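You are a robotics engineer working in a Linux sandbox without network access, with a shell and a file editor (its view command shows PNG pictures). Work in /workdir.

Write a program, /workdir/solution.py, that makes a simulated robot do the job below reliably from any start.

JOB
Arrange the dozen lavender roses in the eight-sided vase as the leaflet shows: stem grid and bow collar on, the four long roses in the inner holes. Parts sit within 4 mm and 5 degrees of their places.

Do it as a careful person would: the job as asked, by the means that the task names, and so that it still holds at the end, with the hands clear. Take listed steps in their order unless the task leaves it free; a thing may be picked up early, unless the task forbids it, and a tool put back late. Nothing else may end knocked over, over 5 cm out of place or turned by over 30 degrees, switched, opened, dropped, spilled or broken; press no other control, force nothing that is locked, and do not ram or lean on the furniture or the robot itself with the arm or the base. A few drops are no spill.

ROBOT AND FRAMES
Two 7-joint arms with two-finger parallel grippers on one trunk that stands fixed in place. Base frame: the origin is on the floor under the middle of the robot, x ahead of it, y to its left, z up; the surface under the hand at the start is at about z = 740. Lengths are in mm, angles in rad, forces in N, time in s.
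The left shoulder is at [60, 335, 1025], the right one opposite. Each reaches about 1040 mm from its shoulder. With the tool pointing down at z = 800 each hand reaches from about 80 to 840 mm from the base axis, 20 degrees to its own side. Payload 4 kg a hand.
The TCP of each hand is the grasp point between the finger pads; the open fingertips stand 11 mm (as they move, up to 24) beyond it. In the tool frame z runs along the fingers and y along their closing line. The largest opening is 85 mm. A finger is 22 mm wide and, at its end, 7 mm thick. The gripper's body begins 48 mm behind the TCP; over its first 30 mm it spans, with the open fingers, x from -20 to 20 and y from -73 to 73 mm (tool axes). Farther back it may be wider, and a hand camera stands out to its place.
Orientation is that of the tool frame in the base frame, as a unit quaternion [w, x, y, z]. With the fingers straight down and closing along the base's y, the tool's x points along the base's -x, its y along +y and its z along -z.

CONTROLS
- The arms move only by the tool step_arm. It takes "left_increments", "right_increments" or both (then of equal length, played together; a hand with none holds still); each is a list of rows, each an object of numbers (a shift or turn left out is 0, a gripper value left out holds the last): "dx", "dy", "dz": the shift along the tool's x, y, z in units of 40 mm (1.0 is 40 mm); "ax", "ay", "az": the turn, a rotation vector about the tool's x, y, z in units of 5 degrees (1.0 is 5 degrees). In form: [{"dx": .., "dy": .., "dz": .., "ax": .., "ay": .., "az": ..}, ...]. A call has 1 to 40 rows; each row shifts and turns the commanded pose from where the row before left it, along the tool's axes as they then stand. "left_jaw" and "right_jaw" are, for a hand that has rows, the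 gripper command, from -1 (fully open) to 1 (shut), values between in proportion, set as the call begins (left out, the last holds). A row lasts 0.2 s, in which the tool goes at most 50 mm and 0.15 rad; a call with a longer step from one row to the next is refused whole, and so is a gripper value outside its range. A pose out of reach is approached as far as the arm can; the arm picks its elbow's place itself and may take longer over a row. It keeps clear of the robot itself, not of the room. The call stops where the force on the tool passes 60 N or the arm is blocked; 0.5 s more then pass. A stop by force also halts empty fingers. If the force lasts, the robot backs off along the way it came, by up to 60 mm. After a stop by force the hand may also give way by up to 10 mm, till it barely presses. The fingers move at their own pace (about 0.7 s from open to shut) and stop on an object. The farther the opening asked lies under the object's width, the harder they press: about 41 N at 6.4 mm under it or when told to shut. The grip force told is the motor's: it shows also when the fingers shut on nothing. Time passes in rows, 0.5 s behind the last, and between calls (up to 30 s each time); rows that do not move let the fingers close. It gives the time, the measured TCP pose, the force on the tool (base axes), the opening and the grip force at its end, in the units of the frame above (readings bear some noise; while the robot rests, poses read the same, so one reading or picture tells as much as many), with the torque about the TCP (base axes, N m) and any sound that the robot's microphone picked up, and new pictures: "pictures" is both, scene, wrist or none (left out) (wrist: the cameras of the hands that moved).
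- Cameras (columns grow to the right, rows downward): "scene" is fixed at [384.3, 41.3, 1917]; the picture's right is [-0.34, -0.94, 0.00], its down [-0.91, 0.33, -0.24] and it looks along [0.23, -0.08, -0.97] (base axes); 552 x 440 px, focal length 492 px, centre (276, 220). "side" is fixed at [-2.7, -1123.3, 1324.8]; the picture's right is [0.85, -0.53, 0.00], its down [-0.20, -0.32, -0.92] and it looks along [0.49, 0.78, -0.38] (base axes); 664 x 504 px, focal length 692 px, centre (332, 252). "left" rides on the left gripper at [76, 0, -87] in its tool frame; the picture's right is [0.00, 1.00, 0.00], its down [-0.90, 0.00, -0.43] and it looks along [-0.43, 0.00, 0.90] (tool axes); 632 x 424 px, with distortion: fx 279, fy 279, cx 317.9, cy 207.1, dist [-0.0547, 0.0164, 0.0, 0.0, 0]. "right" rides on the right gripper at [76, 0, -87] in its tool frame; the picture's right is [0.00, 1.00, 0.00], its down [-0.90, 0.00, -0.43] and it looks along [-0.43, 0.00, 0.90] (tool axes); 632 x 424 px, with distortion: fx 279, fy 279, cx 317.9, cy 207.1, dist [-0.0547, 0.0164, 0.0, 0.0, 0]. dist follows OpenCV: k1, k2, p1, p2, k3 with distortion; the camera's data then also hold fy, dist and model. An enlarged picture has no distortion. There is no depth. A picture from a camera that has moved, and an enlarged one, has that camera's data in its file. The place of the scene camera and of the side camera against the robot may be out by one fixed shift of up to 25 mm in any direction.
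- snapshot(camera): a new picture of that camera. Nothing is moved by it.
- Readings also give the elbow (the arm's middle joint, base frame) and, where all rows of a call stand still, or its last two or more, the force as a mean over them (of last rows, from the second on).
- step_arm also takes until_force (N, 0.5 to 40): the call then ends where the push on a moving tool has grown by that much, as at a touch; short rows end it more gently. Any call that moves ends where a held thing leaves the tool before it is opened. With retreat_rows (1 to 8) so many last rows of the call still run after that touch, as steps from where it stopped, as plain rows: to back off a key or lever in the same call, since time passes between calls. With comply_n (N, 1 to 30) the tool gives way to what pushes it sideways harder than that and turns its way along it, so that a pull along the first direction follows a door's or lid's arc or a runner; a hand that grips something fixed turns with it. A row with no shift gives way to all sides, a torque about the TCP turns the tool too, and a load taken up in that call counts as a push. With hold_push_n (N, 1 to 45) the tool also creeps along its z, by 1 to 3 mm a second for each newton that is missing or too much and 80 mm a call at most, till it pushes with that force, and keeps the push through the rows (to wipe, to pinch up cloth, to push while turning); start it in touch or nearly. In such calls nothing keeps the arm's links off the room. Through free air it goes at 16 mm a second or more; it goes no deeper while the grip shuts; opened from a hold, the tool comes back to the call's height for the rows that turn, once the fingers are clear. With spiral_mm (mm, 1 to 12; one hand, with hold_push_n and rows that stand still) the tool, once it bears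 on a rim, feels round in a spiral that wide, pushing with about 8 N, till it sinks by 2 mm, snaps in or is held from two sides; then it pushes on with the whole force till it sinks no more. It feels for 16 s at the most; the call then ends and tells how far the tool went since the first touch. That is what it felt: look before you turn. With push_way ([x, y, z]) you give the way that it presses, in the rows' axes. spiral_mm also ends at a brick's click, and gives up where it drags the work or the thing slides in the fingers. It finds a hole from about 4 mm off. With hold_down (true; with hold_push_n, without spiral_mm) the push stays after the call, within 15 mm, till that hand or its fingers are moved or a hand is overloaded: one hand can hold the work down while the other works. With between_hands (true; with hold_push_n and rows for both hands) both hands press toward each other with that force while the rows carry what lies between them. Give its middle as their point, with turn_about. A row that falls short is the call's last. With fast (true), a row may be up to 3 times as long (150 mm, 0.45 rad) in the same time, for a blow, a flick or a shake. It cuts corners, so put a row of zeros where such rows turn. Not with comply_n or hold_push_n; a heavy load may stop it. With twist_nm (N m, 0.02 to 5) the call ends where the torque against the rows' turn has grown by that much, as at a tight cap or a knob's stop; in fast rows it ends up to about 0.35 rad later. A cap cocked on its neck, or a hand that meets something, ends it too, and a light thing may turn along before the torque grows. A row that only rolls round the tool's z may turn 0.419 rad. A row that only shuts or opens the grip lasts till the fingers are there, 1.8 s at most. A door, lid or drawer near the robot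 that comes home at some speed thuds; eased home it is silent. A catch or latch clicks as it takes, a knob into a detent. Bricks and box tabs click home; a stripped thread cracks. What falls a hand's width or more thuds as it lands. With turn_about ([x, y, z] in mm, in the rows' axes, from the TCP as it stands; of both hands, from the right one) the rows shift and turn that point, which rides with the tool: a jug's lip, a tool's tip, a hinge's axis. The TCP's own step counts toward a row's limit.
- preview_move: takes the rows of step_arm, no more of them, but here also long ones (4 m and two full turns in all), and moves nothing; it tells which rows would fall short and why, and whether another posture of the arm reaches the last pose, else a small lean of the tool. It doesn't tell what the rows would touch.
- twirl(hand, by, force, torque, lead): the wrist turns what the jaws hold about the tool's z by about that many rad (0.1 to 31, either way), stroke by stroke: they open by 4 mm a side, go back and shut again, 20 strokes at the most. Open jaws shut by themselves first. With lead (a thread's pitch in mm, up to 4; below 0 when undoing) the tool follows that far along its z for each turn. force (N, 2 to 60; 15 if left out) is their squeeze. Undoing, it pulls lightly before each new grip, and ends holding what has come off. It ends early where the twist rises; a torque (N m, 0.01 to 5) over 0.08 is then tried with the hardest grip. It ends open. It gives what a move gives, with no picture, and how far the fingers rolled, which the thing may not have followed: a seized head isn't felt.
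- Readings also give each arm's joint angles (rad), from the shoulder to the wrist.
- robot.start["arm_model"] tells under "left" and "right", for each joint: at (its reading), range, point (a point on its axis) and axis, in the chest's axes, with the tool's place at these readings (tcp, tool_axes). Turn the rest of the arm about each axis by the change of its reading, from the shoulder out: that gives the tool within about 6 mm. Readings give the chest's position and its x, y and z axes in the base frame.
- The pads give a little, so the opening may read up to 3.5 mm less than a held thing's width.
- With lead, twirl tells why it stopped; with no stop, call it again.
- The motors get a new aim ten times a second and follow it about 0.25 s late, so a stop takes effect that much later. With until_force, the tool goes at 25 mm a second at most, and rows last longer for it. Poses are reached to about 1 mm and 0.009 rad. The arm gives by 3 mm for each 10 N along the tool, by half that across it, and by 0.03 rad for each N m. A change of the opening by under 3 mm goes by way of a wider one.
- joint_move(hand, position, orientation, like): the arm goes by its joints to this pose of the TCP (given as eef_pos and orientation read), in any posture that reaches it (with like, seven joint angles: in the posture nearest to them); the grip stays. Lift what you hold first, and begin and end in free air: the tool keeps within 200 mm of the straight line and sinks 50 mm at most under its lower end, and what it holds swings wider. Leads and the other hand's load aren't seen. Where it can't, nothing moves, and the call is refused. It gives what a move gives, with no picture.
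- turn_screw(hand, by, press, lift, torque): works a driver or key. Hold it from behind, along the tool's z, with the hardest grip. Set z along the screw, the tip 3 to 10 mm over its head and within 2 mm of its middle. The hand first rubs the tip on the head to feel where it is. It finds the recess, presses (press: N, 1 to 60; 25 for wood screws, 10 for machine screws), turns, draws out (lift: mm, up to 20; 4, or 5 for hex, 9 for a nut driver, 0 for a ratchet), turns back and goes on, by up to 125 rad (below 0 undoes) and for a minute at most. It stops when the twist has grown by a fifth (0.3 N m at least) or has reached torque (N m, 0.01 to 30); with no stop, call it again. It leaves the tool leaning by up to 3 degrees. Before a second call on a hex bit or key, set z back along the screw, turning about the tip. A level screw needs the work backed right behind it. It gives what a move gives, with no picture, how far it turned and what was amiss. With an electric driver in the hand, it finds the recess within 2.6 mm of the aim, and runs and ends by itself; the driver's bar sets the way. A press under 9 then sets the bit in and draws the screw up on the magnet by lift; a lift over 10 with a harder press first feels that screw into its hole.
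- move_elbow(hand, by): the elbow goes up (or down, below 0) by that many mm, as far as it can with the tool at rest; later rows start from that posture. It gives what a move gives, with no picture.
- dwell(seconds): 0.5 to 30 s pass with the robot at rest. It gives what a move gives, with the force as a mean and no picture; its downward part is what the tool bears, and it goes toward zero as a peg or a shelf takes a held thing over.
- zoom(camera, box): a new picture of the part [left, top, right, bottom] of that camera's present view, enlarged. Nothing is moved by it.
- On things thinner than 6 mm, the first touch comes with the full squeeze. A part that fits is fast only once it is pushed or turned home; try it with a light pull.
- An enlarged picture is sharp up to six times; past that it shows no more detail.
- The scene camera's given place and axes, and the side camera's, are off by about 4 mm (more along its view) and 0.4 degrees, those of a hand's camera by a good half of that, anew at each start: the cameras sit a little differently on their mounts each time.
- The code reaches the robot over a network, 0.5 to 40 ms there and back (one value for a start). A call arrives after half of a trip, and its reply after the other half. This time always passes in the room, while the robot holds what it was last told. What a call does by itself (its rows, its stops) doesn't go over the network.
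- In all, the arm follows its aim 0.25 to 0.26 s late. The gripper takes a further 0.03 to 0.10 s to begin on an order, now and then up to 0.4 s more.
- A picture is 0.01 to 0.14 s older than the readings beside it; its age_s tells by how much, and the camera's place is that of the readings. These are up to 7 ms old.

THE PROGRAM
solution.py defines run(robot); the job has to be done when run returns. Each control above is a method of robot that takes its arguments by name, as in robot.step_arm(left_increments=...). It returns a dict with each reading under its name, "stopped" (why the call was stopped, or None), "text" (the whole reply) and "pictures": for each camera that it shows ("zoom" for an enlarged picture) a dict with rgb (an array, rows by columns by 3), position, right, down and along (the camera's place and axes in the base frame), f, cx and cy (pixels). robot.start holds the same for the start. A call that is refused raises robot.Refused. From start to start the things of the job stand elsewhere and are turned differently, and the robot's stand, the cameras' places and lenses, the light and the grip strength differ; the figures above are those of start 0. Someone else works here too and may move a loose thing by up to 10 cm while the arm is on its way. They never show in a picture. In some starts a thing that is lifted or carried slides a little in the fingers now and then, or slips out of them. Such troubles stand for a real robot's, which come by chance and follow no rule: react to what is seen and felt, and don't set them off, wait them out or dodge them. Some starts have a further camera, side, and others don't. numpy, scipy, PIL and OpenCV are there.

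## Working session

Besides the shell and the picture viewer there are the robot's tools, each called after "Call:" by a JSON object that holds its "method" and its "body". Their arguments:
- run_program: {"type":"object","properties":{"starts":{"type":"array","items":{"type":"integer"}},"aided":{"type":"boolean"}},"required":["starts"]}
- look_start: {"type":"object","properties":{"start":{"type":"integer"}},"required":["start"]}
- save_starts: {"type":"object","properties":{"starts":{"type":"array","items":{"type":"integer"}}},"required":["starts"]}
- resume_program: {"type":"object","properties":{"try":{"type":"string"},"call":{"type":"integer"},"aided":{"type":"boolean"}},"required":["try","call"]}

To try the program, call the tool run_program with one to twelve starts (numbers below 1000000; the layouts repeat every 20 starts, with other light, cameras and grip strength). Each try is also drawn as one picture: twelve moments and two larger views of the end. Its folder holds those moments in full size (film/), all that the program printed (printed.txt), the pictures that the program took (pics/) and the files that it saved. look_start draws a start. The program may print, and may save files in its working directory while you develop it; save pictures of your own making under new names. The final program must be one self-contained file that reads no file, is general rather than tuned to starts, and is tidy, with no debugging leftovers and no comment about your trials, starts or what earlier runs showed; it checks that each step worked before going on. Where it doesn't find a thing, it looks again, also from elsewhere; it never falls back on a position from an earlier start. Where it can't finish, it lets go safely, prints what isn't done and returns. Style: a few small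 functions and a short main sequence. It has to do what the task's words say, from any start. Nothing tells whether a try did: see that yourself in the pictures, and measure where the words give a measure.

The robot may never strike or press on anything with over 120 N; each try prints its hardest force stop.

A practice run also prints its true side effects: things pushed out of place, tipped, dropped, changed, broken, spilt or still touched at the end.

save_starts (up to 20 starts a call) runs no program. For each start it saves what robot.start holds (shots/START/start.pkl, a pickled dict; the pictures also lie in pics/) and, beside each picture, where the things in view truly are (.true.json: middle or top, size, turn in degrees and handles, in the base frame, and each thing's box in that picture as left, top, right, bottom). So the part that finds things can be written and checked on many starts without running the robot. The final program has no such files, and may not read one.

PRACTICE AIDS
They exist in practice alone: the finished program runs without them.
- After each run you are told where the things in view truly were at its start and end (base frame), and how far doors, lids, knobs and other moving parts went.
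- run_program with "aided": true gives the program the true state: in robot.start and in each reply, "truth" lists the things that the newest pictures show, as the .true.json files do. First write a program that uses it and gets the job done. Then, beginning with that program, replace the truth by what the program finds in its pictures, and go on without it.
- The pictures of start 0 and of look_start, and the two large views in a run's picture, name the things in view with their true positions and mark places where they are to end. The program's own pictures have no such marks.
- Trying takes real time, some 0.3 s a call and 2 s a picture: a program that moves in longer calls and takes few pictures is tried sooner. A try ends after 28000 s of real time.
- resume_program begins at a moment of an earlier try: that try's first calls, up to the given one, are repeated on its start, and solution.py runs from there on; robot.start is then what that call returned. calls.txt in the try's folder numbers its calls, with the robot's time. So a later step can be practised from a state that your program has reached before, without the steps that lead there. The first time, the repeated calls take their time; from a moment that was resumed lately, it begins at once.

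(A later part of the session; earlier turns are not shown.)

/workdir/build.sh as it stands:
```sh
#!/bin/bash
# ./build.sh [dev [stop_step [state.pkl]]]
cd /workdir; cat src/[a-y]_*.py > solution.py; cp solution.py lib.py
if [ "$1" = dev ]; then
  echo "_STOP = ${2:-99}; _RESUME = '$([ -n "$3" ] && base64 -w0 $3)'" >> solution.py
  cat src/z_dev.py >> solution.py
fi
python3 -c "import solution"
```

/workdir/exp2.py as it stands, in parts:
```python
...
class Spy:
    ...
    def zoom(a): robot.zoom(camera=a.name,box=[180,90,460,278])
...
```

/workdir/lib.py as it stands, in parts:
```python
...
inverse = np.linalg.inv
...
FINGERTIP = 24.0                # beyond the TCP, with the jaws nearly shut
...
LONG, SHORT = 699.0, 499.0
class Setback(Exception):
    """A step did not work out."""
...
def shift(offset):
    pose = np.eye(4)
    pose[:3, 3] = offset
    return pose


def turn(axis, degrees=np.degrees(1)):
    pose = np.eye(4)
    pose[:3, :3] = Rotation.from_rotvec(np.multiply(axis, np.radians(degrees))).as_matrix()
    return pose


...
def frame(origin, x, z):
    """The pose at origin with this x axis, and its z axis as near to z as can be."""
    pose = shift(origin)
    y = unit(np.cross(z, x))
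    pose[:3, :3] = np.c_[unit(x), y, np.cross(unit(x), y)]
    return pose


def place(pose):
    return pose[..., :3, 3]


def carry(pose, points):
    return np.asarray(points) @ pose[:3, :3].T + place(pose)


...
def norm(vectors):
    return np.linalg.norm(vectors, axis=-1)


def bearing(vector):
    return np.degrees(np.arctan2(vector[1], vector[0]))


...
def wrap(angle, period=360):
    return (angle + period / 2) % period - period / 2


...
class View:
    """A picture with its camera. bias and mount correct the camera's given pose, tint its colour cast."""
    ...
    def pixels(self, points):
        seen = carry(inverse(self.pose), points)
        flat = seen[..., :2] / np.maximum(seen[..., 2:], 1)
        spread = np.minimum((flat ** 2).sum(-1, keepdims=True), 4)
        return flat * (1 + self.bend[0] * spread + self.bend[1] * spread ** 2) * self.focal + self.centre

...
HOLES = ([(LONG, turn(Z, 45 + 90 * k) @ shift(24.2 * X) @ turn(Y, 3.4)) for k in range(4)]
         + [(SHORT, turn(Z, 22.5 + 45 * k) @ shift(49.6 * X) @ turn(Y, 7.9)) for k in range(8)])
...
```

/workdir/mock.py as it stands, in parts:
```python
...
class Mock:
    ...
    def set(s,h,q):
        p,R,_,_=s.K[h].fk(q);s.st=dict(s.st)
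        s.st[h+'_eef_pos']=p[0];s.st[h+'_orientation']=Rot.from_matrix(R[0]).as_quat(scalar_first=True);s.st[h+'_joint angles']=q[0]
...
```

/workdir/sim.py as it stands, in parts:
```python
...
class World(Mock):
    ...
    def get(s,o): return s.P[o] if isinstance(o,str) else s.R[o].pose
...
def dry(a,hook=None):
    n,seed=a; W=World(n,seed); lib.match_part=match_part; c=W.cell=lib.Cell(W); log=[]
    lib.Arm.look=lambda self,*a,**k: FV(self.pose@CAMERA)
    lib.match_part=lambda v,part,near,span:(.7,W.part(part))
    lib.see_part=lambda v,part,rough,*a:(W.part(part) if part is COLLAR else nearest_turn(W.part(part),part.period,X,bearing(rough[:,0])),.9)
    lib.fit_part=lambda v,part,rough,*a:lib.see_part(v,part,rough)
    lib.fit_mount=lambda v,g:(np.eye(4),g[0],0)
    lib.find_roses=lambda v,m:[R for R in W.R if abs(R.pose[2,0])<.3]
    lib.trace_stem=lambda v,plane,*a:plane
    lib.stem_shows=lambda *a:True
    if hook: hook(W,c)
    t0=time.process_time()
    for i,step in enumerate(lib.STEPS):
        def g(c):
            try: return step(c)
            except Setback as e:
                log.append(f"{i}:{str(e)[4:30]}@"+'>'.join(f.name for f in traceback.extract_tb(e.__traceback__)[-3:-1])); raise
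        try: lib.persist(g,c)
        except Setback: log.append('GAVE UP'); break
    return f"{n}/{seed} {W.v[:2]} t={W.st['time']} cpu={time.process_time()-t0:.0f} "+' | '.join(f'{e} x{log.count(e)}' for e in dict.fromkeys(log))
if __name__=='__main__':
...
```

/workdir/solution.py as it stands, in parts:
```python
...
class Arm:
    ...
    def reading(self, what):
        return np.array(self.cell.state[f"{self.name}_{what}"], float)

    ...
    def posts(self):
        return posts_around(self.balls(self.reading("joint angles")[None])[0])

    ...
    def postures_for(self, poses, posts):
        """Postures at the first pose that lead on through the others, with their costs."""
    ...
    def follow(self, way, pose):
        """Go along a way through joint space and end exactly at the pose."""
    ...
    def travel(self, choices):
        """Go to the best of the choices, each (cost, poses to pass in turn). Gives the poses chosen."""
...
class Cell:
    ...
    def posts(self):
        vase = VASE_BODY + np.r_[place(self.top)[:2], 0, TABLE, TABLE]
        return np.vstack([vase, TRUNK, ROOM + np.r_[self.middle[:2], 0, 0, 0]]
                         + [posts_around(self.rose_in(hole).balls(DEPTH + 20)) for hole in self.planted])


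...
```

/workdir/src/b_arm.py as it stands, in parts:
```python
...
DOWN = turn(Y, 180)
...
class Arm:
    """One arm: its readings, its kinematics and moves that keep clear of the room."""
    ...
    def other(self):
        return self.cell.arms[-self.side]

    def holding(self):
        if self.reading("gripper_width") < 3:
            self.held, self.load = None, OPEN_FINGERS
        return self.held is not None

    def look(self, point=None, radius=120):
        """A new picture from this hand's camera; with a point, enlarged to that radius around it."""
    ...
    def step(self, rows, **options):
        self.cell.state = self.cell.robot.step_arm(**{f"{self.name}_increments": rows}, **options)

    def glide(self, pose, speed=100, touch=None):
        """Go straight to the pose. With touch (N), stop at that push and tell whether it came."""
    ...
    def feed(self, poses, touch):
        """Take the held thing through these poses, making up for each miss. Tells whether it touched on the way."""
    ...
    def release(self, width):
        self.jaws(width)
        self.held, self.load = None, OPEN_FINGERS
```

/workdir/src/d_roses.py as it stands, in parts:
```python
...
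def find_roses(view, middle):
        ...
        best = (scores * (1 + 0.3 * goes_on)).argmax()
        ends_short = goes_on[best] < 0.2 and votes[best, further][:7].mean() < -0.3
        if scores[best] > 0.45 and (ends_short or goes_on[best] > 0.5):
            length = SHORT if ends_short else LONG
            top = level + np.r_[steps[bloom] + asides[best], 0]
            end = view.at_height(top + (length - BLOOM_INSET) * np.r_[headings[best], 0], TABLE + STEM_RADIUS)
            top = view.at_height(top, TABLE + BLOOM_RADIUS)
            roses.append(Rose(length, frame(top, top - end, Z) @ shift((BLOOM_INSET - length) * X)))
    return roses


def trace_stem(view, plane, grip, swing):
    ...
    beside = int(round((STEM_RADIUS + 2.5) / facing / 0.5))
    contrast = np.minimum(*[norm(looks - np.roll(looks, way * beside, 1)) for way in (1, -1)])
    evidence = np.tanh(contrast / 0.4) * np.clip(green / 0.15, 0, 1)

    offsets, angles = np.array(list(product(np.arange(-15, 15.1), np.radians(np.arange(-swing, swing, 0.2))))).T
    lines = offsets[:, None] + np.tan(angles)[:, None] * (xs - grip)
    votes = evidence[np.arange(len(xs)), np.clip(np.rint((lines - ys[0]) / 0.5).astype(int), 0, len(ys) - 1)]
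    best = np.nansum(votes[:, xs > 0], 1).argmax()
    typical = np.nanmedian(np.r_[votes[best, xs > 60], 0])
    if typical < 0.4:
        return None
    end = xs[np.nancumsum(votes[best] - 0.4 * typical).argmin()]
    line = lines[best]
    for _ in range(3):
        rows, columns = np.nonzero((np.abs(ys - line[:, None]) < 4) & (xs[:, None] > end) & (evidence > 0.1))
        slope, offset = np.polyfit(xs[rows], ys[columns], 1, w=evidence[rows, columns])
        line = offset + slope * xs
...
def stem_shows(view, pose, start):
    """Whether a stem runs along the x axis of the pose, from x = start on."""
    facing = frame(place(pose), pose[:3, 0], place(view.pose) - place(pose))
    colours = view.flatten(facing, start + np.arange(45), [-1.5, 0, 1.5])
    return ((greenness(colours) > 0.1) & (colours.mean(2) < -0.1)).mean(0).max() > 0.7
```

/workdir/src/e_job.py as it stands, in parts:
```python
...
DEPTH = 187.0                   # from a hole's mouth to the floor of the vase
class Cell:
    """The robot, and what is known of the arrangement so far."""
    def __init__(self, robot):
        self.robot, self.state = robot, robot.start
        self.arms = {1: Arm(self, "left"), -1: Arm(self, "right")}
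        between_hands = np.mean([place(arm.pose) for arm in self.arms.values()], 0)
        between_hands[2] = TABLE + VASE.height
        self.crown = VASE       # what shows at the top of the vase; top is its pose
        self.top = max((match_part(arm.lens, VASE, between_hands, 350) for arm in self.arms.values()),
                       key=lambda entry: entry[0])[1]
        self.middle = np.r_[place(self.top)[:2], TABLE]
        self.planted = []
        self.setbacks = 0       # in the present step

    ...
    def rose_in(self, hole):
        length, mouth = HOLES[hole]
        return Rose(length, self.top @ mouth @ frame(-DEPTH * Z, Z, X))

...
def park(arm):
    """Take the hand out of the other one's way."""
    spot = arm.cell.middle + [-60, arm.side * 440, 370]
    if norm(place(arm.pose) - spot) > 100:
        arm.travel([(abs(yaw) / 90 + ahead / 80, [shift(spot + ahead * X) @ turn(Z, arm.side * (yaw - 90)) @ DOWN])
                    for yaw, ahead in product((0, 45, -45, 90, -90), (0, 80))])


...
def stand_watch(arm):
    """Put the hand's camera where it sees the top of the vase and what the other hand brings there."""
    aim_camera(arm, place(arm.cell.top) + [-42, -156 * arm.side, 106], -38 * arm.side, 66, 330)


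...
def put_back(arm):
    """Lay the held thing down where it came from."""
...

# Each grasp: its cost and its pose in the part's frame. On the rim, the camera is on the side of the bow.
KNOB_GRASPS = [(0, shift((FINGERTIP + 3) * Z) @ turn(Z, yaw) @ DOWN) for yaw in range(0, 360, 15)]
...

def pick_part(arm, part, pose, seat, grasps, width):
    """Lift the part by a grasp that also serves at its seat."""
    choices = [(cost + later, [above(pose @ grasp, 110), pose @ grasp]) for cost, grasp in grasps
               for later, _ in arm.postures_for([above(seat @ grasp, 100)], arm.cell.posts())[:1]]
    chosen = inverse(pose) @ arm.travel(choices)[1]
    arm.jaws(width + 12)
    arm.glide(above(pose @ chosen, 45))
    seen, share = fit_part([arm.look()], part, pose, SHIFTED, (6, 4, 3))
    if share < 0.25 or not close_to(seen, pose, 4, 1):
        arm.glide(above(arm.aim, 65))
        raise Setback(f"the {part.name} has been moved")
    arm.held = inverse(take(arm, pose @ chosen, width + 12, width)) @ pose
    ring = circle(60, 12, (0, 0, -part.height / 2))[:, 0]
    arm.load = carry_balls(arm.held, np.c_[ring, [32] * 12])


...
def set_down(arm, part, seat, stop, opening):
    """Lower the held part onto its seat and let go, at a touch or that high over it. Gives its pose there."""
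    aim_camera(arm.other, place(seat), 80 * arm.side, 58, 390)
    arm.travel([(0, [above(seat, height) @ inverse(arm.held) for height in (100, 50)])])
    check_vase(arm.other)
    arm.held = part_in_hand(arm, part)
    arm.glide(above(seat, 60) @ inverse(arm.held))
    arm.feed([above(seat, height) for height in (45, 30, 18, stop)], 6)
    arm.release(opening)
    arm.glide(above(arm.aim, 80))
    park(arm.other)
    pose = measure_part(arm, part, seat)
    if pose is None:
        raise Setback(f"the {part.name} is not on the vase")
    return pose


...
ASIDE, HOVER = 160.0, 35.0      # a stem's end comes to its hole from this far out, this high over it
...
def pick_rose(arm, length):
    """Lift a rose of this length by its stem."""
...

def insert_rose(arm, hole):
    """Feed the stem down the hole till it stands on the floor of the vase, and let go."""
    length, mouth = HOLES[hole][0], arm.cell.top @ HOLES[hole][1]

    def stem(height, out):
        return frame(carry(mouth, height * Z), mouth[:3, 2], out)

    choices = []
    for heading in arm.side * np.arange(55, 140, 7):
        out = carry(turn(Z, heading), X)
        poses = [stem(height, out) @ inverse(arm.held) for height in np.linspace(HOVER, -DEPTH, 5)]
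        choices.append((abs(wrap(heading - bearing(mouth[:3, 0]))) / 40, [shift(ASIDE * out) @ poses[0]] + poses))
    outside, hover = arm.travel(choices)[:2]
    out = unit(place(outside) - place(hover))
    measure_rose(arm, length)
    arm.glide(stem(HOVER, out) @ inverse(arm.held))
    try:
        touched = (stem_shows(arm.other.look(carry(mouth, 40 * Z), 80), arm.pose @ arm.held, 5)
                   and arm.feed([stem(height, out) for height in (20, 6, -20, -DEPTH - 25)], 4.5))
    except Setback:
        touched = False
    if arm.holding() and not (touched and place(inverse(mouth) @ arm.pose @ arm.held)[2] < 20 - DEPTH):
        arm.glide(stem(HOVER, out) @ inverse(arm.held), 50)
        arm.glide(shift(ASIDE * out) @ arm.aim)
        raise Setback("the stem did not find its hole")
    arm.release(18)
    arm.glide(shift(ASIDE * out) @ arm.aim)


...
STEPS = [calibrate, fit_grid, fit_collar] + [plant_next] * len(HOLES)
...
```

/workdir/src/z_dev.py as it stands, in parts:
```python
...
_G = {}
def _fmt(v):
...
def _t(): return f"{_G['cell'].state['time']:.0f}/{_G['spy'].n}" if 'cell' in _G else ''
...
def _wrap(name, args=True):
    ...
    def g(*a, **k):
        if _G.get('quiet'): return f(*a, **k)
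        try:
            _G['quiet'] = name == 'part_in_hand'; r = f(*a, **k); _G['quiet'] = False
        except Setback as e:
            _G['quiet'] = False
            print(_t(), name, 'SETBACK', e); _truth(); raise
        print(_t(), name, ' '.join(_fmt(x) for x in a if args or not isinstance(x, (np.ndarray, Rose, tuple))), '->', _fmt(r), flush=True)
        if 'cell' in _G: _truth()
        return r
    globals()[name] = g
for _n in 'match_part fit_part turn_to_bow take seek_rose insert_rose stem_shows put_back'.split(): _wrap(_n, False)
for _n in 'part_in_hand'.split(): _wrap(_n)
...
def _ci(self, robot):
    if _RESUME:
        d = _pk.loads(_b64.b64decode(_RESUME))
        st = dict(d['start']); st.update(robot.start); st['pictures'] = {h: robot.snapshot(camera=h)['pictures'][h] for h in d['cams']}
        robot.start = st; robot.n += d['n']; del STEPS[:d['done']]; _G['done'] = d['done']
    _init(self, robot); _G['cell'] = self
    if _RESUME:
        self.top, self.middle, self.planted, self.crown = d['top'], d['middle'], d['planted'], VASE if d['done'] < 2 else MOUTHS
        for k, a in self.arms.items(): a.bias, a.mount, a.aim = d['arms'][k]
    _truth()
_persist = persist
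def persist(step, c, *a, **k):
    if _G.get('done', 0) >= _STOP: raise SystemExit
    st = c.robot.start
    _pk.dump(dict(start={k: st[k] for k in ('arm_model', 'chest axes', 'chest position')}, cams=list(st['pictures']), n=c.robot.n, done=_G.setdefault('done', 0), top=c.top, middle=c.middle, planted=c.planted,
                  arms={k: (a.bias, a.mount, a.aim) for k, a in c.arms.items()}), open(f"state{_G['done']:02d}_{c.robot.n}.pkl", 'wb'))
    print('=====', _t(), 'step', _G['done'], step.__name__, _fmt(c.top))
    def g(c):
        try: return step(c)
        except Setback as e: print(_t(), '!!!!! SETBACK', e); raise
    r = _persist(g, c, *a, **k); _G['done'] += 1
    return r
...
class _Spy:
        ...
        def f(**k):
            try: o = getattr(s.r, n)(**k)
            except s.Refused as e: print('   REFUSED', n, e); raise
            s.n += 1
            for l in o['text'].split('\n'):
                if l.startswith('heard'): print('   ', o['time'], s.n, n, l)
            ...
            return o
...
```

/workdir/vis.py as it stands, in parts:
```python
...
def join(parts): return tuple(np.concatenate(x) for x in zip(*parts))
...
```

```bash
cd /workdir && python3 - <<'EOF'
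s=open('src/e_job.py').read()
a=s.index('# Each grasp: its cost'); b=s.index('def pick_part')
s=s[:a]+'''# Each grasp: its cost and its pose in the part's frame. On the rim, the camera had best be over the bow.
KNOB_GRASPS = [(0, shift((FINGERTIP + 3) * Z) @ turn(Z, yaw) @ DOWN) for yaw in range(0, 360, 15)]
RIM_GRASPS = [(abs(abs(angle) - 60) / 30 + ((angle > 0) == flip),
               turn(Z, angle) @ shift([0, 73, FINGERTIP - 10]) @ turn(Z, 180 * flip) @ DOWN)
              for angle, flip in product(np.arange(-127.5, 130, 15), (False, True))]


'''+s[b:]
a=s.index('    try:\n        touched = (stem_shows')
s=s[:a]+'''    if not feed_stem(arm, stem(0, out)):
        arm.glide(shift(ASIDE * out + 15 * Z) @ arm.aim)
        raise Setback("the stem did not go down its hole")
    arm.release(18)
    arm.cell.planted.add(hole)
    arm.glide(shift(ASIDE * out) @ arm.aim)


def plant_rose(cell, hole):
    arm = cell.arms[side_of(cell, hole)]
    if arm.holding():
        stand_watch(arm.other)
    elif hole not in cell.planted:
        pick_rose(arm, HOLES[hole][0])
    if hole not in cell.planted:
        insert_rose(arm, hole)
    if not stem_shows(arm.other.look(place(cell.top) + 30 * Z, 80), cell.rose_in(hole).pose, DEPTH + 20):
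        cell.planted.remove(hole)
        raise Setback("the rose does not stand in its hole")


def side_of(cell, hole):
    return 1 if wrap(bearing((cell.top @ HOLES[hole][1])[:3, 0]) + 5) > 0 else -1


def planting_order(cell):
    """Long roses first; on each side first the holes that the hand must reach past their neighbours."""
    def rank(hole):
        length, mouth = HOLES[hole]
        ahead, aside = (cell.top @ mouth)[:2, 0]
        return -length, side_of(cell, hole) * (-1 if length == LONG else 1), abs(aside) - 0.2 * ahead
    return sorted(range(len(HOLES)), key=rank)


# ---------------------------------------------------------------- the job

def persist(step, cell, *details):
    """Try a step till it works out, or pass its last setback on."""
    for cell.setbacks in range(8):
        try:
            return step(cell, *details)
        except Setback as setback:
            trouble = setback
    raise trouble


def withdraw(cell, arm):
    if arm.holding():
        put_back(arm)
    park(arm)


def run(robot):
    cell = Cell(robot)
    persist(calibrate, cell)
    persist(fit_grid, cell)
    persist(fit_collar, cell)
    for hole in planting_order(cell):
        persist(plant_rose, cell, hole)
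    for arm in cell.arms.values():
        persist(withdraw, cell, arm)
'''
s=s.replace('''def insert_rose(arm, hole):
    """Feed the stem down the hole till it stands on the floor of the vase, and let go."""''','''def feed_stem(arm, bore):
    """Feed the hovering stem down the x axis of a bore. Tells whether it reached the floor; else it hovers again."""
    def shows(start):
        return stem_shows(arm.other.look(carry(bore, 40 * X), 80), bore, start)

    if not shows(HOVER + 10):
        return False
    try:
        touched = arm.feed([bore @ shift(height * X) for height in (20, 6, -20, -DEPTH - 25)], 4.5)
    except Setback:
        touched = False
    if touched and place(inverse(bore) @ arm.pose @ arm.held)[0] < 20 - DEPTH or not arm.holding():
        return True
    arm.glide(bore @ shift(HOVER * X) @ inverse(arm.held), 50)
    return False


def insert_rose(arm, hole):
    """Bring the held rose over its hole, stand it in the vase and let go."""''')
s=s.replace("self.planted = []","self.planted = set()")
open('src/e_job.py','w').write(s)
s=open('src/d_roses.py').read()
s=s.replace("typical = np.nanmedian(np.r_[votes[best, xs > 60], 0])","typical = np.nanpercentile(np.r_[votes[best, xs > 30], 0], 60)")
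open('src/d_roses.py','w').write(s)

s=open('src/z_dev.py').read()
s=s.replace("del STEPS[:d['done']]; _G['done'] = d['done']","_G['skip'] = _G['done'] = d['done']")
s=s.replace("def persist(step, c, *a, **k):\n","def persist(step, c, *a, **k):\n    if _G.get('skip'): _G['skip'] -= 1; return\n")
s=s.replace("step.__name__, _fmt(c.top))","step.__name__, _fmt(a), _fmt(c.top))").replace("def g(c):\n        try: return step(c)","def g(c, *a):\n        try: return step(c, *a)")
s=s.replace("_G['quiet'] = name == 'part_in_hand'","_G['quiet'] = name in ('part_in_hand', 'see_part')").replace("'match_part fit_part turn_to_bow","'match_part see_part fit_mount fit_part")
s=s.replace("    return r\nArm.glide = _gl","""    if r and norm(place(self.pose) - place(pose)) > 45:
        print('    JAM', _t()); c = self.cell; self.look(); self.other.look(place(c.top), 70)
        for cam in ('scene', 'side'):
            if cam in c.robot.start['pictures']:
                u = View(c.robot.start['pictures'][cam]).pixels(place(self.pose) + 100 * Z); w = 110
                try: c.robot.zoom(camera=cam, box=np.clip([u - w, u + w], 0, [552, 440]).astype(int).ravel().tolist())
                except c.robot.Refused: pass
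    return r
Arm.glide = _gl""")
open('src/z_dev.py','w').write(s)
s=open('sim.py').read()
a=s.index("    for i,step in enumerate(lib.STEPS)"); b=s.index('    return f"{n}/')
s=s[:a]+'''    P=lib.persist; I=[0]
    def persist(step,c,*a):
        def g(c,*a):
            try: return step(c,*a)
            except Setback as e:
                log.append(f"{I[0]}:{str(e)[4:30]}@"+'>'.join(f.name for f in traceback.extract_tb(e.__traceback__)[-3:-1])); raise
        P(g,c,*a); I[0]+=1
    lib.persist=persist; lib.Cell=lambda r:c
    try: lib.run(W)
    except Setback: log.append('GAVE UP')
'''+s[b:]
open('sim.py','w').write(s)
EOF
cat > log.sh <<'EOF'
#!/bin/bash
grep -v -e '^\.\.\.' -e '^  *\(File\|~\)' -e 'vase 350' /workdir/runs/$1*/printed.txt | cut -c1-${2:-200}
EOF
cat > brief.sh <<'EOF'
#!/bin/bash
# brief.sh NNN : setbacks, stops and sounds of each start of a run
for d in /workdir/runs/$1*; do echo "## $(basename $d)"; awk '/^=====/{s=$4} /!!!!!|JAM|STOP|heard|REFUSED|GAVE|Error|askew|ot done/{print "["s"] "$0} /^mounts/{print "   "$(NF-3),$(NF-2),$(NF-1),$NF}' $d/printed.txt | cut -c1-150 | uniq -c; tail -1 $d/calls.txt; done
EOF
chmod +x brief.sh; ./build.sh; time python3 sim.py 0,1 0; ./build.sh dev
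```

```text
0/0 [550. -10.] t=676.1 cpu=54 2:left arm finds no clear wa@fit_collar>pick_part x2
1/0 [441. 143.] t=643.1 cpu=51 6:right arm falls short@plant_rose>insert_rose x1
real	0m54.583s
user	1m45.746s
sys	0m0.251s
```

```bash
cd /workdir && sed -i 's/above(seat @ grasp, 100)/above(seat @ grasp, 90)/; s/for height in (100, 50)/for height in (90, 50)/' src/e_job.py && python3 sim.py 0,4 0 && ./build.sh dev
```

```text
0/0 [550. -10.] t=676.1 cpu=60 2:left arm finds no clear wa@fit_collar>pick_part x2
4/0 [550.  90.] t=635.7 cpu=57 
```

Call:
{"method": "run_program", "body": {"starts": [1,0], "aided": true}}

```text
start 1: the program ran to its end; ended at 156 s after 82 calls; force stops 0; side effects: dz grid is still touched; picture: runs/021_start1/film.png
truly, at the start (base frame, mm): eight-sided vase middle [441.0, 143.0, 840.0], turned -86.0 degrees; stem grid middle [292.0, 140.0, 774.0], turned -68.0 degrees; bow collar middle [630.0, 140.0, 755.0], turned 90.0 degrees; long lavender rose middle [596.0, 512.0, 754.0], turned 180.0 degrees; long lavender rose middle [596.0, 423.0, 754.0], turned 180.0 degrees; long lavender rose middle [596.0, -143.0, 754.0], turned 180.0 degrees; long lavender rose middle [596.0, -232.0, 754.0], turned 180.0 degrees; short lavender rose middle [474.0, 468.0, 754.0], turned 0.0 degrees; short lavender rose middle [474.0, 378.0, 754.0], turned 0.0 degrees; short lavender rose middle [474.0, 318.0, 754.0], turned 0.0 degrees; short lavender rose middle [474.0, 258.0, 754.0], turned 0.0 degrees; short lavender rose middle [474.0, 22.0, 754.0], turned 0.0 degrees; short lavender rose middle [474.0, -38.0, 754.0], turned 0.0 degrees; short lavender rose middle [474.0, -98.0, 754.0], turned 0.0 degrees; short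 lavender rose middle [474.0, -188.0, 754.0], turned 0.0 degrees
truly, at the end (base frame, mm): eight-sided vase middle [441.0, 143.0, 840.0], turned -86.0 degrees; stem grid middle [292.0, 140.0, 904.0], turned -68.0 degrees; bow collar middle [630.0, 140.0, 755.0], turned 90.0 degrees; long lavender rose middle [596.0, 512.0, 754.0], turned 180.0 degrees; long lavender rose middle [596.0, 423.0, 754.0], turned 180.0 degrees; long lavender rose middle [596.0, -143.0, 754.0], turned 180.0 degrees; long lavender rose middle [596.0, -232.0, 754.0], turned 180.0 degrees; short lavender rose middle [474.0, 468.0, 754.0], turned 0.0 degrees; short lavender rose middle [474.0, 378.0, 754.0], turned 0.0 degrees; short lavender rose middle [474.0, 318.0, 754.0], turned 0.0 degrees; short lavender rose middle [474.0, 258.0, 754.0], turned 0.0 degrees; short lavender rose middle [474.0, 22.0, 754.0], turned 0.0 degrees; short lavender rose middle [474.0, -38.0, 754.0], turned 0.0 degrees; short lavender rose middle [474.0, -98.0, 754.0], turned 0.0 degrees; short lavender rose middle [474.0, -188.0, 754.0], turned 0.0 degrees
(474,22,754 y0 t87) short(474,-38,754 y0 t87) short(474,-98,754 y0 t87) short(474,-188,754 y0 t87)
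................................................................................................................................................................................................................................................................................................................................................................................................................................................................................................................................................................................................................................................................................................................................................................................................................................................................................................................................................................................................................................................................................................................................................................................................................................................................................................................................................................................................................................................................................................................................................................................................................................................................................................................................................................................................................................................................................................................................................................................................................................................................................................................................................................................................................................................................................................................................................................................................................................................................................................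

start 0: the program ran to its end; ended at 151 s after 77 calls; force stops 0; side effects: dz grid is still touched; picture: runs/021_start0/film.png
truly, at the start (base frame, mm): eight-sided vase middle [550.0, -10.0, 840.0], turned -68.0 degrees; stem grid middle [391.0, -12.0, 774.0], turned -70.0 degrees; bow collar middle [730.0, -10.0, 755.0], turned 90.0 degrees; long lavender rose middle [696.0, 362.0, 754.0], turned 180.0 degrees; long lavender rose middle [696.0, 273.0, 754.0], turned 180.0 degrees; long lavender rose middle [696.0, -293.0, 754.0], turned 180.0 degrees; long lavender rose middle [695.0, -382.0, 754.0], turned 180.0 degrees; short lavender rose middle [574.0, 318.0, 754.0], turned 0.0 degrees; short lavender rose middle [574.0, 228.0, 754.0], turned 0.0 degrees; short lavender rose middle [574.0, 168.0, 754.0], turned 0.0 degrees; short lavender rose middle [574.0, 108.0, 754.0], turned 0.0 degrees; short lavender rose middle [574.0, -128.0, 754.0], turned 0.0 degrees; short lavender rose middle [574.0, -188.0, 754.0], turned 0.0 degrees; short lavender rose middle [574.0, -248.0, 754.0], turned 0.0 degrees; short lavender rose middle [574.0, -338.0, 754.0], turned 0.0 degrees
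truly, at the end (base frame, mm): eight-sided vase middle [545.0, -64.0, 840.0], turned -67.0 degrees; stem grid middle [391.0, -14.0, 905.0], turned -70.0 degrees; bow collar middle [730.0, -10.0, 755.0], turned 90.0 degrees; long lavender rose middle [696.0, 362.0, 754.0], turned 180.0 degrees; long lavender rose middle [696.0, 273.0, 754.0], turned 180.0 degrees; long lavender rose middle [696.0, -293.0, 754.0], turned 180.0 degrees; long lavender rose middle [695.0, -382.0, 754.0], turned 180.0 degrees; short lavender rose middle [574.0, 318.0, 754.0], turned 0.0 degrees; short lavender rose middle [574.0, 228.0, 754.0], turned 0.0 degrees; short lavender rose middle [574.0, 168.0, 754.0], turned 0.0 degrees; short lavender rose middle [574.0, 108.0, 754.0], turned 0.0 degrees; short lavender rose middle [574.0, -128.0, 754.0], turned 0.0 degrees; short lavender rose middle [574.0, -188.0, 754.0], turned 0.0 degrees; short lavender rose middle [574.0, -248.0, 754.0], turned 0.0 degrees; short lavender rose middle [574.0, -338.0, 754.0], turned 0.0 degrees; folded baby t-shirt middle [563.0, -558.0, 775.0], turned -90.0 degrees
-188,754 y0 t87) short(574,-248,754 y0 t87) short(574,-338,754 y0 t87) folde(563,-558,775 y-90 t0)
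................................................................................................................................................................................................................................................................................................................................................................................................................................................................................................................................................................................................................................................................................................................................................................................................................................................................................................................................................................................................................................................................................................................................................................................................................................................................................................................................................................................................................................................................................................................................................................................................................................................................................................................................................................................................................................................................................................................................................................................................................................................................................................................................................................................................................................................................................................................................................................................................................................................................................................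
```

```bash
cd /workdir && ./brief.sh 021
```

```text
## 021_start0
      1 [1] 141/68 !!!!! SETBACK the left arm finds no clear way
      1 [1] 142/69 !!!!! SETBACK the left arm finds no clear way
      1 [1] 143/70 !!!!! SETBACK the left arm finds no clear way
      1 [1] 145/71 !!!!! SETBACK the left arm finds no clear way
      1 [1] 146/72 !!!!! SETBACK the left arm finds no clear way
      1 [1] 147/73 !!!!! SETBACK the left arm finds no clear way
      1 [1] 149/74 !!!!! SETBACK the left arm finds no clear way
      1 [1] 151/75 !!!!! SETBACK the left arm finds no clear way
      1 [1] GAVE UP the left arm finds no clear way
      1    real 183 cpu 28
77 150.7 s snapshot
## 021_start1
      1 [1] 145/73 !!!!! SETBACK the left arm finds no clear way
      1 [1] 146/74 !!!!! SETBACK the left arm finds no clear way
      1 [1] 147/75 !!!!! SETBACK the left arm finds no clear way
      1 [1] 148/76 !!!!! SETBACK the left arm finds no clear way
      1 [1] 150/77 !!!!! SETBACK the left arm finds no clear way
      1 [1] 152/78 !!!!! SETBACK the left arm finds no clear way
      1 [1] 153/79 !!!!! SETBACK the left arm finds no clear way
      1 [1] 155/80 !!!!! SETBACK the left arm finds no clear way
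      1 [1] GAVE UP the left arm finds no clear way
      1    real 192 cpu 34
82 155.5 s snapshot
```

```bash
cd /workdir && sed -i 's/above(seat @ grasp, 90)/above(seat @ grasp, 100)/; s/for height in (90, 50)/for height in (100, 50)/' src/e_job.py && ./build.sh dev && ./log.sh 021_start0 150 | grep -B4 -A3 'TRUE eight' | head -30
```

```text
65/28 match_part  stem grid 450 -> (0.25 <[716.2  17.  782. ] [42.  0.  0.]>)
      TRUE folde(563,-558,775 y-90 t0)
65/28 match_part  stem grid 450 -> (0.75 <[392.2   5.  782. ] [21.  0.  0.]>)
73/31 see_part  stem grid -> (<[392.8 -15.2 778. ] [19.8  0.   0. ]> 0.93)
      TRUE eight(545,-64,840 y-67 t0)
107/48 see_part  stem grid -> (<[392.9 -12.3 777.3] [19.8  0.3  0.1]> 0.90)
107/48 see_part  stem grid -> (<[392.3 -13.3 776.9] [19.8  0.2  0.2]> 0.91)
107/48 see_part  stem grid -> (<[390.8 -11.8 777.6] [19.7  0.2  0.3]> 0.94)
```

Call:
{"method": "run_program", "body": {"starts": [1], "aided": true}}

```text
start 1: the program ran to its end; ended at 914 s after 542 calls; force stops 0; side effects: none; picture: runs/022_start1/film.png
truly, at the start (base frame, mm): eight-sided vase middle [441.0, 143.0, 840.0], turned -86.0 degrees; stem grid middle [292.0, 140.0, 774.0], turned -68.0 degrees; bow collar middle [630.0, 140.0, 755.0], turned 90.0 degrees; long lavender rose middle [596.0, 512.0, 754.0], turned 180.0 degrees; long lavender rose middle [596.0, 423.0, 754.0], turned 180.0 degrees; long lavender rose middle [596.0, -143.0, 754.0], turned 180.0 degrees; long lavender rose middle [596.0, -232.0, 754.0], turned 180.0 degrees; short lavender rose middle [474.0, 468.0, 754.0], turned 0.0 degrees; short lavender rose middle [474.0, 378.0, 754.0], turned 0.0 degrees; short lavender rose middle [474.0,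 318.0, 754.0], turned 0.0 degrees; short lavender rose middle [474.0, 258.0, 754.0], turned 0.0 degrees; short lavender rose middle [474.0, 22.0, 754.0], turned 0.0 degrees; short lavender rose middle [474.0, -38.0, 754.0], turned 0.0 degrees; short lavender rose middle [474.0, -98.0, 754.0], turned 0.0 degrees; short lavender rose middle [474.0, -188.0, 754.0], turned 0.0 degrees
truly, at the end (base frame, mm): eight-sided vase middle [441.0, 143.0, 840.0], turned -86.0 degrees; stem grid middle [440.0, 143.0, 938.0], turned -87.0 degrees; bow collar middle [433.0, 144.0, 933.0], turned -87.0 degrees; long lavender rose middle [411.0, 169.0, 1108.0], turned -75.0 degrees; long lavender rose middle [463.0, 170.0, 1109.0], turned -97.0 degrees; long lavender rose middle [465.0, 119.0, 1109.0], turned 111.0 degrees; long lavender rose middle [415.0, 118.0, 1109.0], turned 76.0 degrees; short lavender rose middle [459.0, 199.0, 1007.0], turned -77.0 degrees; short lavender rose middle [384.0, 163.0, 1007.0], turned -18.0 degrees; short lavender rose middle [493.0, 168.0, 1007.0], turned -98.0 degrees; short lavender rose middle [415.0, 195.0, 1007.0], turned -51.0 degrees; short lavender rose middle [420.0, 87.0, 1007.0], turned 72.0 degrees; short lavender rose middle [495.0, 123.0, 1007.0], turned 111.0 degrees; short lavender rose middle [387.0, 117.0, 1007.0], turned 97.0 degrees; short lavender rose middle [465.0, 89.0, 1007.0], turned 74.0 degrees; folded baby t-shirt middle [463.0, -408.0, 775.0], turned -90.0 degrees
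123,1007 y111 t9) short(387,117,1007 y97 t9) short(465,89,1007 y74 t9) folde(463,-408,775 y-90 t0)
.............................................................................................................................................................................................................................................................................................................................................................................................................................................................................................................................................................................................................................................................................................................................................................................................................................................................................................................................................................................................................................................................................................................................................................................................................................................................................................................................................................................................................................................................................................................................................................................................................................................................................................................................................................................................................................................................................................................................................................................................................................................................................................................................................................................................................................................................................................................................................................................................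...................................................................................................
```

```bash
cd /workdir && ./brief.sh 022
```

```text
## 022_start1
      1 [1] 151/75 !!!!! SETBACK the left arm finds no clear way
      2 [8]    REFUSED joint_move it found no way there; nothing moved
      8 [9]    REFUSED joint_move it found no way there; nothing moved
      1 [9] 576/318 !!!!! SETBACK the right arm finds no clear way
      8 [9]    REFUSED joint_move it found no way there; nothing moved
      1 [9] 577/319 !!!!! SETBACK the right arm finds no clear way
      8 [9]    REFUSED joint_move it found no way there; nothing moved
      1 [9] 579/320 !!!!! SETBACK the right arm finds no clear way
      6 [9]    REFUSED joint_move it found no way there; nothing moved
      1 [10]    REFUSED joint_move it found no way there; nothing moved
      1 [12] 760/417 !!!!! SETBACK the stem did not go down its hole
      1 [13] 822/454 !!!!! SETBACK the vase has been moved
      5 [13]    REFUSED joint_move it found no way there; nothing moved
      1    real 1196 cpu 92
504 913.5 s snapshot
```

```bash
cd /workdir && cp -r src bak022 && ./log.sh 022 170 | grep -v -e match_part -e 'glide touch False' -e REFUSED | awk '/^=====/{s=$4} s==1||s==2||s==9||s==12||s==13'
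```

```text
===== 109/50 step 1 fit_grid () <[439.  143.9 940. ] [6. 0. 0.]>
120/56 see_part  vase -> (<[648.  114.5 934.4] [34.7  0.   0. ]> 0.28)
126/60 see_part  vase -> (<[440.5 143.1 938.5] [4.6 0.  0. ]> 0.89)
135/65 see_part  stem grid -> (<[291.9 139.4 782.1] [22.6  0.   0. ]> 1.00)
142/70 fit_part  stem grid -> (<[291.6 139.3 782.1] [22.6  0.   0. ]> 0.91)
148/74 take left 29 17 -> <[292.5 139.8 809. ] [-157.5   -0.  -180. ]>
      TRUE stem (291,140,904 y-67 t0)
151/75 !!!!! SETBACK the left arm finds no clear way
161/80 fit_part  vase -> (<[439.6 140.6 941.4] [4.6 0.  0. ]> 0.63)
      TRUE stem (443,144,1035 y-86 t6)
161/82 part_in_hand left stem grid -> <[-0.5  0.6 29.4] [ 179.8    6.7 -179.6]>
    169/87 glide touch True [443.4 140.8 975.2] left [ 0.6 -0.9  5.4] F [-0.1  0.  -2.1] w 17.0
179/93 see_part  stem grid -> (<[440.4 141.7 946. ] [4.7 0.  0. ]> 0.99)
      TRUE stem (441,141,938 y-85 t0)
===== 179/93 step 2 fit_collar () <[440.4 141.7 946. ] [4.7 0.  0. ]>
183/98 see_part  bow collar -> (<[622.7 139.9 770.2] [90.1  0.   0. ]> 0.86)
      TRUE rose (856,164,873 y-87 t0)
195/104 fit_part  bow collar -> (<[622.6 140.3 771.4] [90.1  0.   0. ]> 0.76)
202/108 take left 26.50 14.50 -> <[612.7 212.5 784. ] [  7.6  -0.1 180. ]>
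      TRUE bow c(626,140,886 y88 t0)
216/114 fit_part  grid on the vase -> (<[440.1 142.2 945.1] [4.7 0.  0. ]> 0.90)
      TRUE bow c(438,142,1035 y-88 t1)
216/116 part_in_hand left bow collar -> <[-2.3 72.9 12.7] [ -79.2   -1.  -179.8]>
    224/121 glide touch True [457.6  72.1 969.2] left [-0.   1.   2.8] F [-0.7  0.5  0.2] w 13.8
233/127 see_part  bow collar -> (<[440.3 142.7 947.5] [-85.4   0.    0. ]> 0.80)
      TRUE bow c(434,142,933 y-86 t0)
===== 546/301 step 9 plant_rose (10) <[440.4 141.7 946. ] [4.7 0.  0. ]>
561/308 seek_rose right 499.00 -> (Rose499<[ 218.1 -188.7  743.5] [-0.2 -2.5  0. ]> 305.00 0)
570/316 take right 19 6.30 -> <[ 522.5 -188.4  767.8] [   0.2   -2.5 -179.8]>
      TRUE short(469,-190,884 y2 t88)
576/318 insert_rose SETBACK the right arm finds no clear way
      TRUE short(495,-190,1042 y68 t56)
576/318 !!!!! SETBACK the right arm finds no clear way
577/319 insert_rose SETBACK the right arm finds no clear way
577/319 !!!!! SETBACK the right arm finds no clear way
579/320 insert_rose SETBACK the right arm finds no clear way
579/320 !!!!! SETBACK the right arm finds no clear way
588/324 fit_part  grid on the vase -> (<[440.4 141.2 945.5] [4.7 0.  0. ]> 0.75)
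      TRUE short(443,-93,1235 y76 t8)
588/325 held <[-299.1    0.    10.9] [  0.   -0.1 180. ]>
590/327 stem_shows  45.00 -> True
      TRUE short(480,64,1229 y76 t8)
    602/331 glide touch True [ 468.3   74.1 1054.6] left [ 1.6 -3.2 23.6] F [-0.7 -1.   1.2] w 6.0
605/333 insert_rose right 10 -> None
      TRUE short(468,89,1007 y74 t9)
605/334 stem_shows  207.00 -> True
===== 724/395 step 12 plant_rose (7) <[440.4 141.7 946. ] [4.7 0.  0. ]>
736/401 seek_rose left 499.00 -> (Rose499<[220.1 378.1 743.5] [-0.  -2.5  0. ]> 305.00 0)
746/409 take left 19 6.30 -> <[524.3 378.  767.6] [   0.    -2.5 -180. ]>
      TRUE short(470,378,885 y-9 t87)
754/413 fit_part  grid on the vase -> (<[441.1 141.8 945.6] [4.7 0.  0. ]> 0.74)
      TRUE short(338,346,1205 y-33 t9)
754/414 held <[-323.     0.     2.6] [  0.    2.6 180. ]>
757/416 stem_shows  45.00 -> False
      TRUE short(356,182,1225 y-37 t8)
760/417 insert_rose SETBACK the stem did not go down its hole
      TRUE short(336,342,1240 y-37 t8)
760/417 !!!!! SETBACK the stem did not go down its hole
763/420 fit_part  grid on the vase -> (<[441.  141.8 945.7] [4.7 0.  0. ]> 0.75)
      TRUE short(316,337,1225 y-30 t7)
763/421 held <[-326.7   -0.   -33.6] [  0.   -2.6 180. ]>
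765/423 stem_shows  45.00 -> True
      TRUE short(357,167,1228 y-30 t8)
    777/427 glide touch True [ 380.3  143.6 1084.7] left [-2.9 -0.3 22.1] F [0.9 0.4 1.1] w 3.5
780/429 insert_rose left 7 -> None
      TRUE long (411,169,1108 y-75 t5) long (463,170,1109 y-97 t4) long (415,118,1109 y76 t4) short(384,163,1007 y-18 t9) short(387,117,1007 y97 t9) short(465,89,1007 y74
780/430 stem_shows  207.00 -> True
===== 780/430 step 13 plant_rose (5) <[440.4 141.7 946. ] [4.7 0.  0. ]>
793/436 seek_rose left 499.00 -> (Rose499<[220.1 466.3 743.5] [ 0.2 -2.5  0. ]> 305.00 0)
802/444 take left 19 6.30 -> <[524.  467.2 767.6] [  0.2  -2.3 179.9]>
      TRUE short(469,468,884 y-1 t87)
810/447 fit_part  grid on the vase -> (<[440.3 143.1 945.6] [4.7 0.  0. ]> 0.30)
      TRUE short(468,386,1234 y-90 t8)
      TRUE short(329,585,1099 y-54 t90)
822/454 see_part  grid on the vase -> (<[440.4 143.6 945.1] [3.4 0.  0. ]> 0.78)
822/454 held <[-304.6   -0.    12. ] [  0.    0.2 180. ]>
822/454 insert_rose SETBACK the vase has been moved
822/454 !!!!! SETBACK the vase has been moved
832/459 fit_part  grid on the vase -> (<[440.1 142.6 945.5] [3.4 0.  0. ]> 0.70)
      TRUE short(432,383,1233 y-76 t8)
832/460 held <[-298.6    0.    11.8] [  0.    0.2 180. ]>
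835/462 stem_shows  45.00 -> True
      TRUE short(469,226,1229 y-76 t8)
    847/466 glide touch True [ 457.8  216.9 1053.9] left [ 1.   3.7 24.3] F [0.7 0.4 1.8] w 6.1
850/468 insert_rose left 5 -> None
      TRUE short(459,199,1007 y-77 t9)
850/469 stem_shows  207.00 -> True
```

View /workdir/runs/022_start1/film.png

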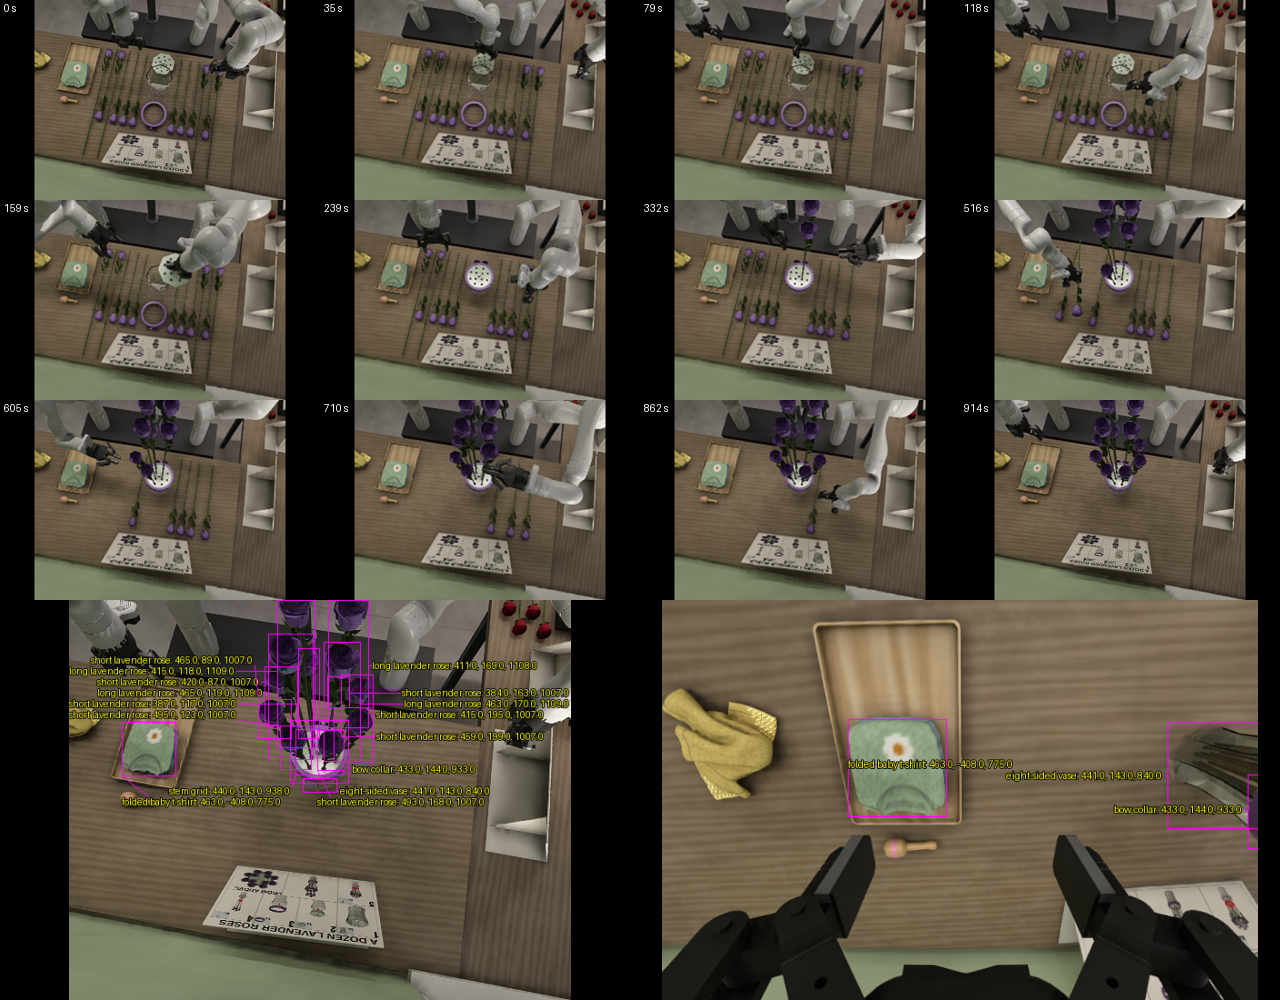

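```bash
cd /workdir && ./build.sh && cat >> solution.py <<'EOF'

def run(robot):
    np.set_printoptions(precision=2, suppress=True, linewidth=200)
    cell = Cell(robot); arm = cell.arms[-1]; park(arm.other)
    mouth = shift([441, 143, 946]) @ turn(Z, 4.7) @ HOLES[10][1]
    held = shift([-300, 0, 12]) @ turn(X, 180)
    for heading in (-104, -97, -90, -83, -76, -69, -62, -55):
        out = carry(turn(Z, heading), X)
        pose = shift(ASIDE * out) @ frame(carry(mouth, HOVER * Z), mouth[:3, 2], out) @ inverse(held)
        if heading == -104:
            arm.travel([(0, [pose])]); home = arm.reading("joint angles"), pose
        for c, q in arm.postures_for([pose], cell.posts())[:2]:
            try:
                arm.follow(np.array([arm.reading("joint angles"), q]), pose); r = arm.reading("joint angles") - q
                arm.follow(np.array([arm.reading("joint angles"), home[0]]), home[1])
            except robot.Refused as e: r = "REFUSED"
            print(heading, round(c, 1), q, r)
EOF
python3 - <<'EOF'
import glob,json,os
fs=sorted(glob.glob('/workdir/runs/022_start1/pics/*_right.png'))
print([os.path.basename(f) for f in fs[-8:]]); print(open(fs[-1][:-4]+'.json').read()[:400])
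EOF
```

```text
['417_right.png', '422_right.png', '467_right.png', '497_right.png', '504_right.png', '532_right.png', '549_right.png', '577_right.png']
{"position": [160.4, 113.7, 1184.6], "right": [-0.6161, 0.7877, 0.0017], "down": [0.3207, 0.2489, 0.9139], "along": [0.7194, 0.5636, -0.4059], "f": 279.0, "cx": 317.9, "cy": 207.1, "fy": 279.0, "dist": [-0.0547, 0.0164, 0.0, 0.0, 0], "model": "radial", "age_s": 0.076}
```

Call:
{"method": "run_program", "body": {"starts": [1], "aided": true}}

```text
start 1: the program crashed; ended at 10 s after 6 calls; force stops 0; side effects: none; picture: runs/023_start1/film.png
truly, at the start (base frame, mm): eight-sided vase middle [441.0, 143.0, 840.0], turned -86.0 degrees; stem grid middle [292.0, 140.0, 774.0], turned -68.0 degrees; bow collar middle [630.0, 140.0, 755.0], turned 90.0 degrees; long lavender rose middle [596.0, 512.0, 754.0], turned 180.0 degrees; long lavender rose middle [596.0, 423.0, 754.0], turned 180.0 degrees; long lavender rose middle [596.0, -143.0, 754.0], turned 180.0 degrees; long lavender rose middle [596.0, -232.0, 754.0], turned 180.0 degrees; short lavender rose middle [474.0, 468.0, 754.0], turned 0.0 degrees; short lavender rose middle [474.0, 378.0, 754.0], turned 0.0 degrees; short lavender rose middle [474.0, 318.0, 754.0], turned 0.0 degrees; short lavender rose middle [474.0, 258.0, 754.0], turned 0.0 degrees; short lavender rose middle [474.0, 22.0, 754.0], turned 0.0 degrees; short lavender rose middle [474.0, -38.0, 754.0], turned 0.0 degrees; short lavender rose middle [474.0, -98.0, 754.0], turned 0.0 degrees; short lavender rose middle [474.0, -188.0, 754.0], turned 0.0 degrees
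truly, at the end (base frame, mm): eight-sided vase middle [441.0, 143.0, 840.0], turned -86.0 degrees; stem grid middle [292.0, 140.0, 774.0], turned -68.0 degrees; bow collar middle [630.0, 140.0, 755.0], turned 90.0 degrees; long lavender rose middle [596.0, 512.0, 754.0], turned 180.0 degrees; long lavender rose middle [596.0, 423.0, 754.0], turned 180.0 degrees; long lavender rose middle [596.0, -143.0, 754.0], turned 180.0 degrees; long lavender rose middle [596.0, -232.0, 754.0], turned 180.0 degrees; short lavender rose middle [474.0, 468.0, 754.0], turned 0.0 degrees; short lavender rose middle [474.0, 378.0, 754.0], turned 0.0 degrees; short lavender rose middle [474.0, 318.0, 754.0], turned 0.0 degrees; short lavender rose middle [474.0, 258.0, 754.0], turned 0.0 degrees; short lavender rose middle [474.0, 22.0, 754.0], turned 0.0 degrees; short lavender rose middle [474.0, -38.0, 754.0], turned 0.0 degrees; short lavender rose middle [474.0, -98.0, 754.0], turned 0.0 degrees; short lavender rose middle [474.0, -188.0, 754.0], turned 0.0 degrees; ribbon dispenser leaflet middle [380.0, 796.0, 853.0], turned 180.0 degrees
Traceback (most recent call last):
  File "solution.py", line 1040, in run
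    arm.travel([(0, [pose])]); home = arm.reading("joint angles"), pose
    ~~~~~~~~~~^^^^^^^^^^^^^^^
  File "solution.py", line 307, in travel
    raise Setback(f"the {self.name} arm finds no clear way")
<run_path>.Setback: the right arm finds no clear way
```

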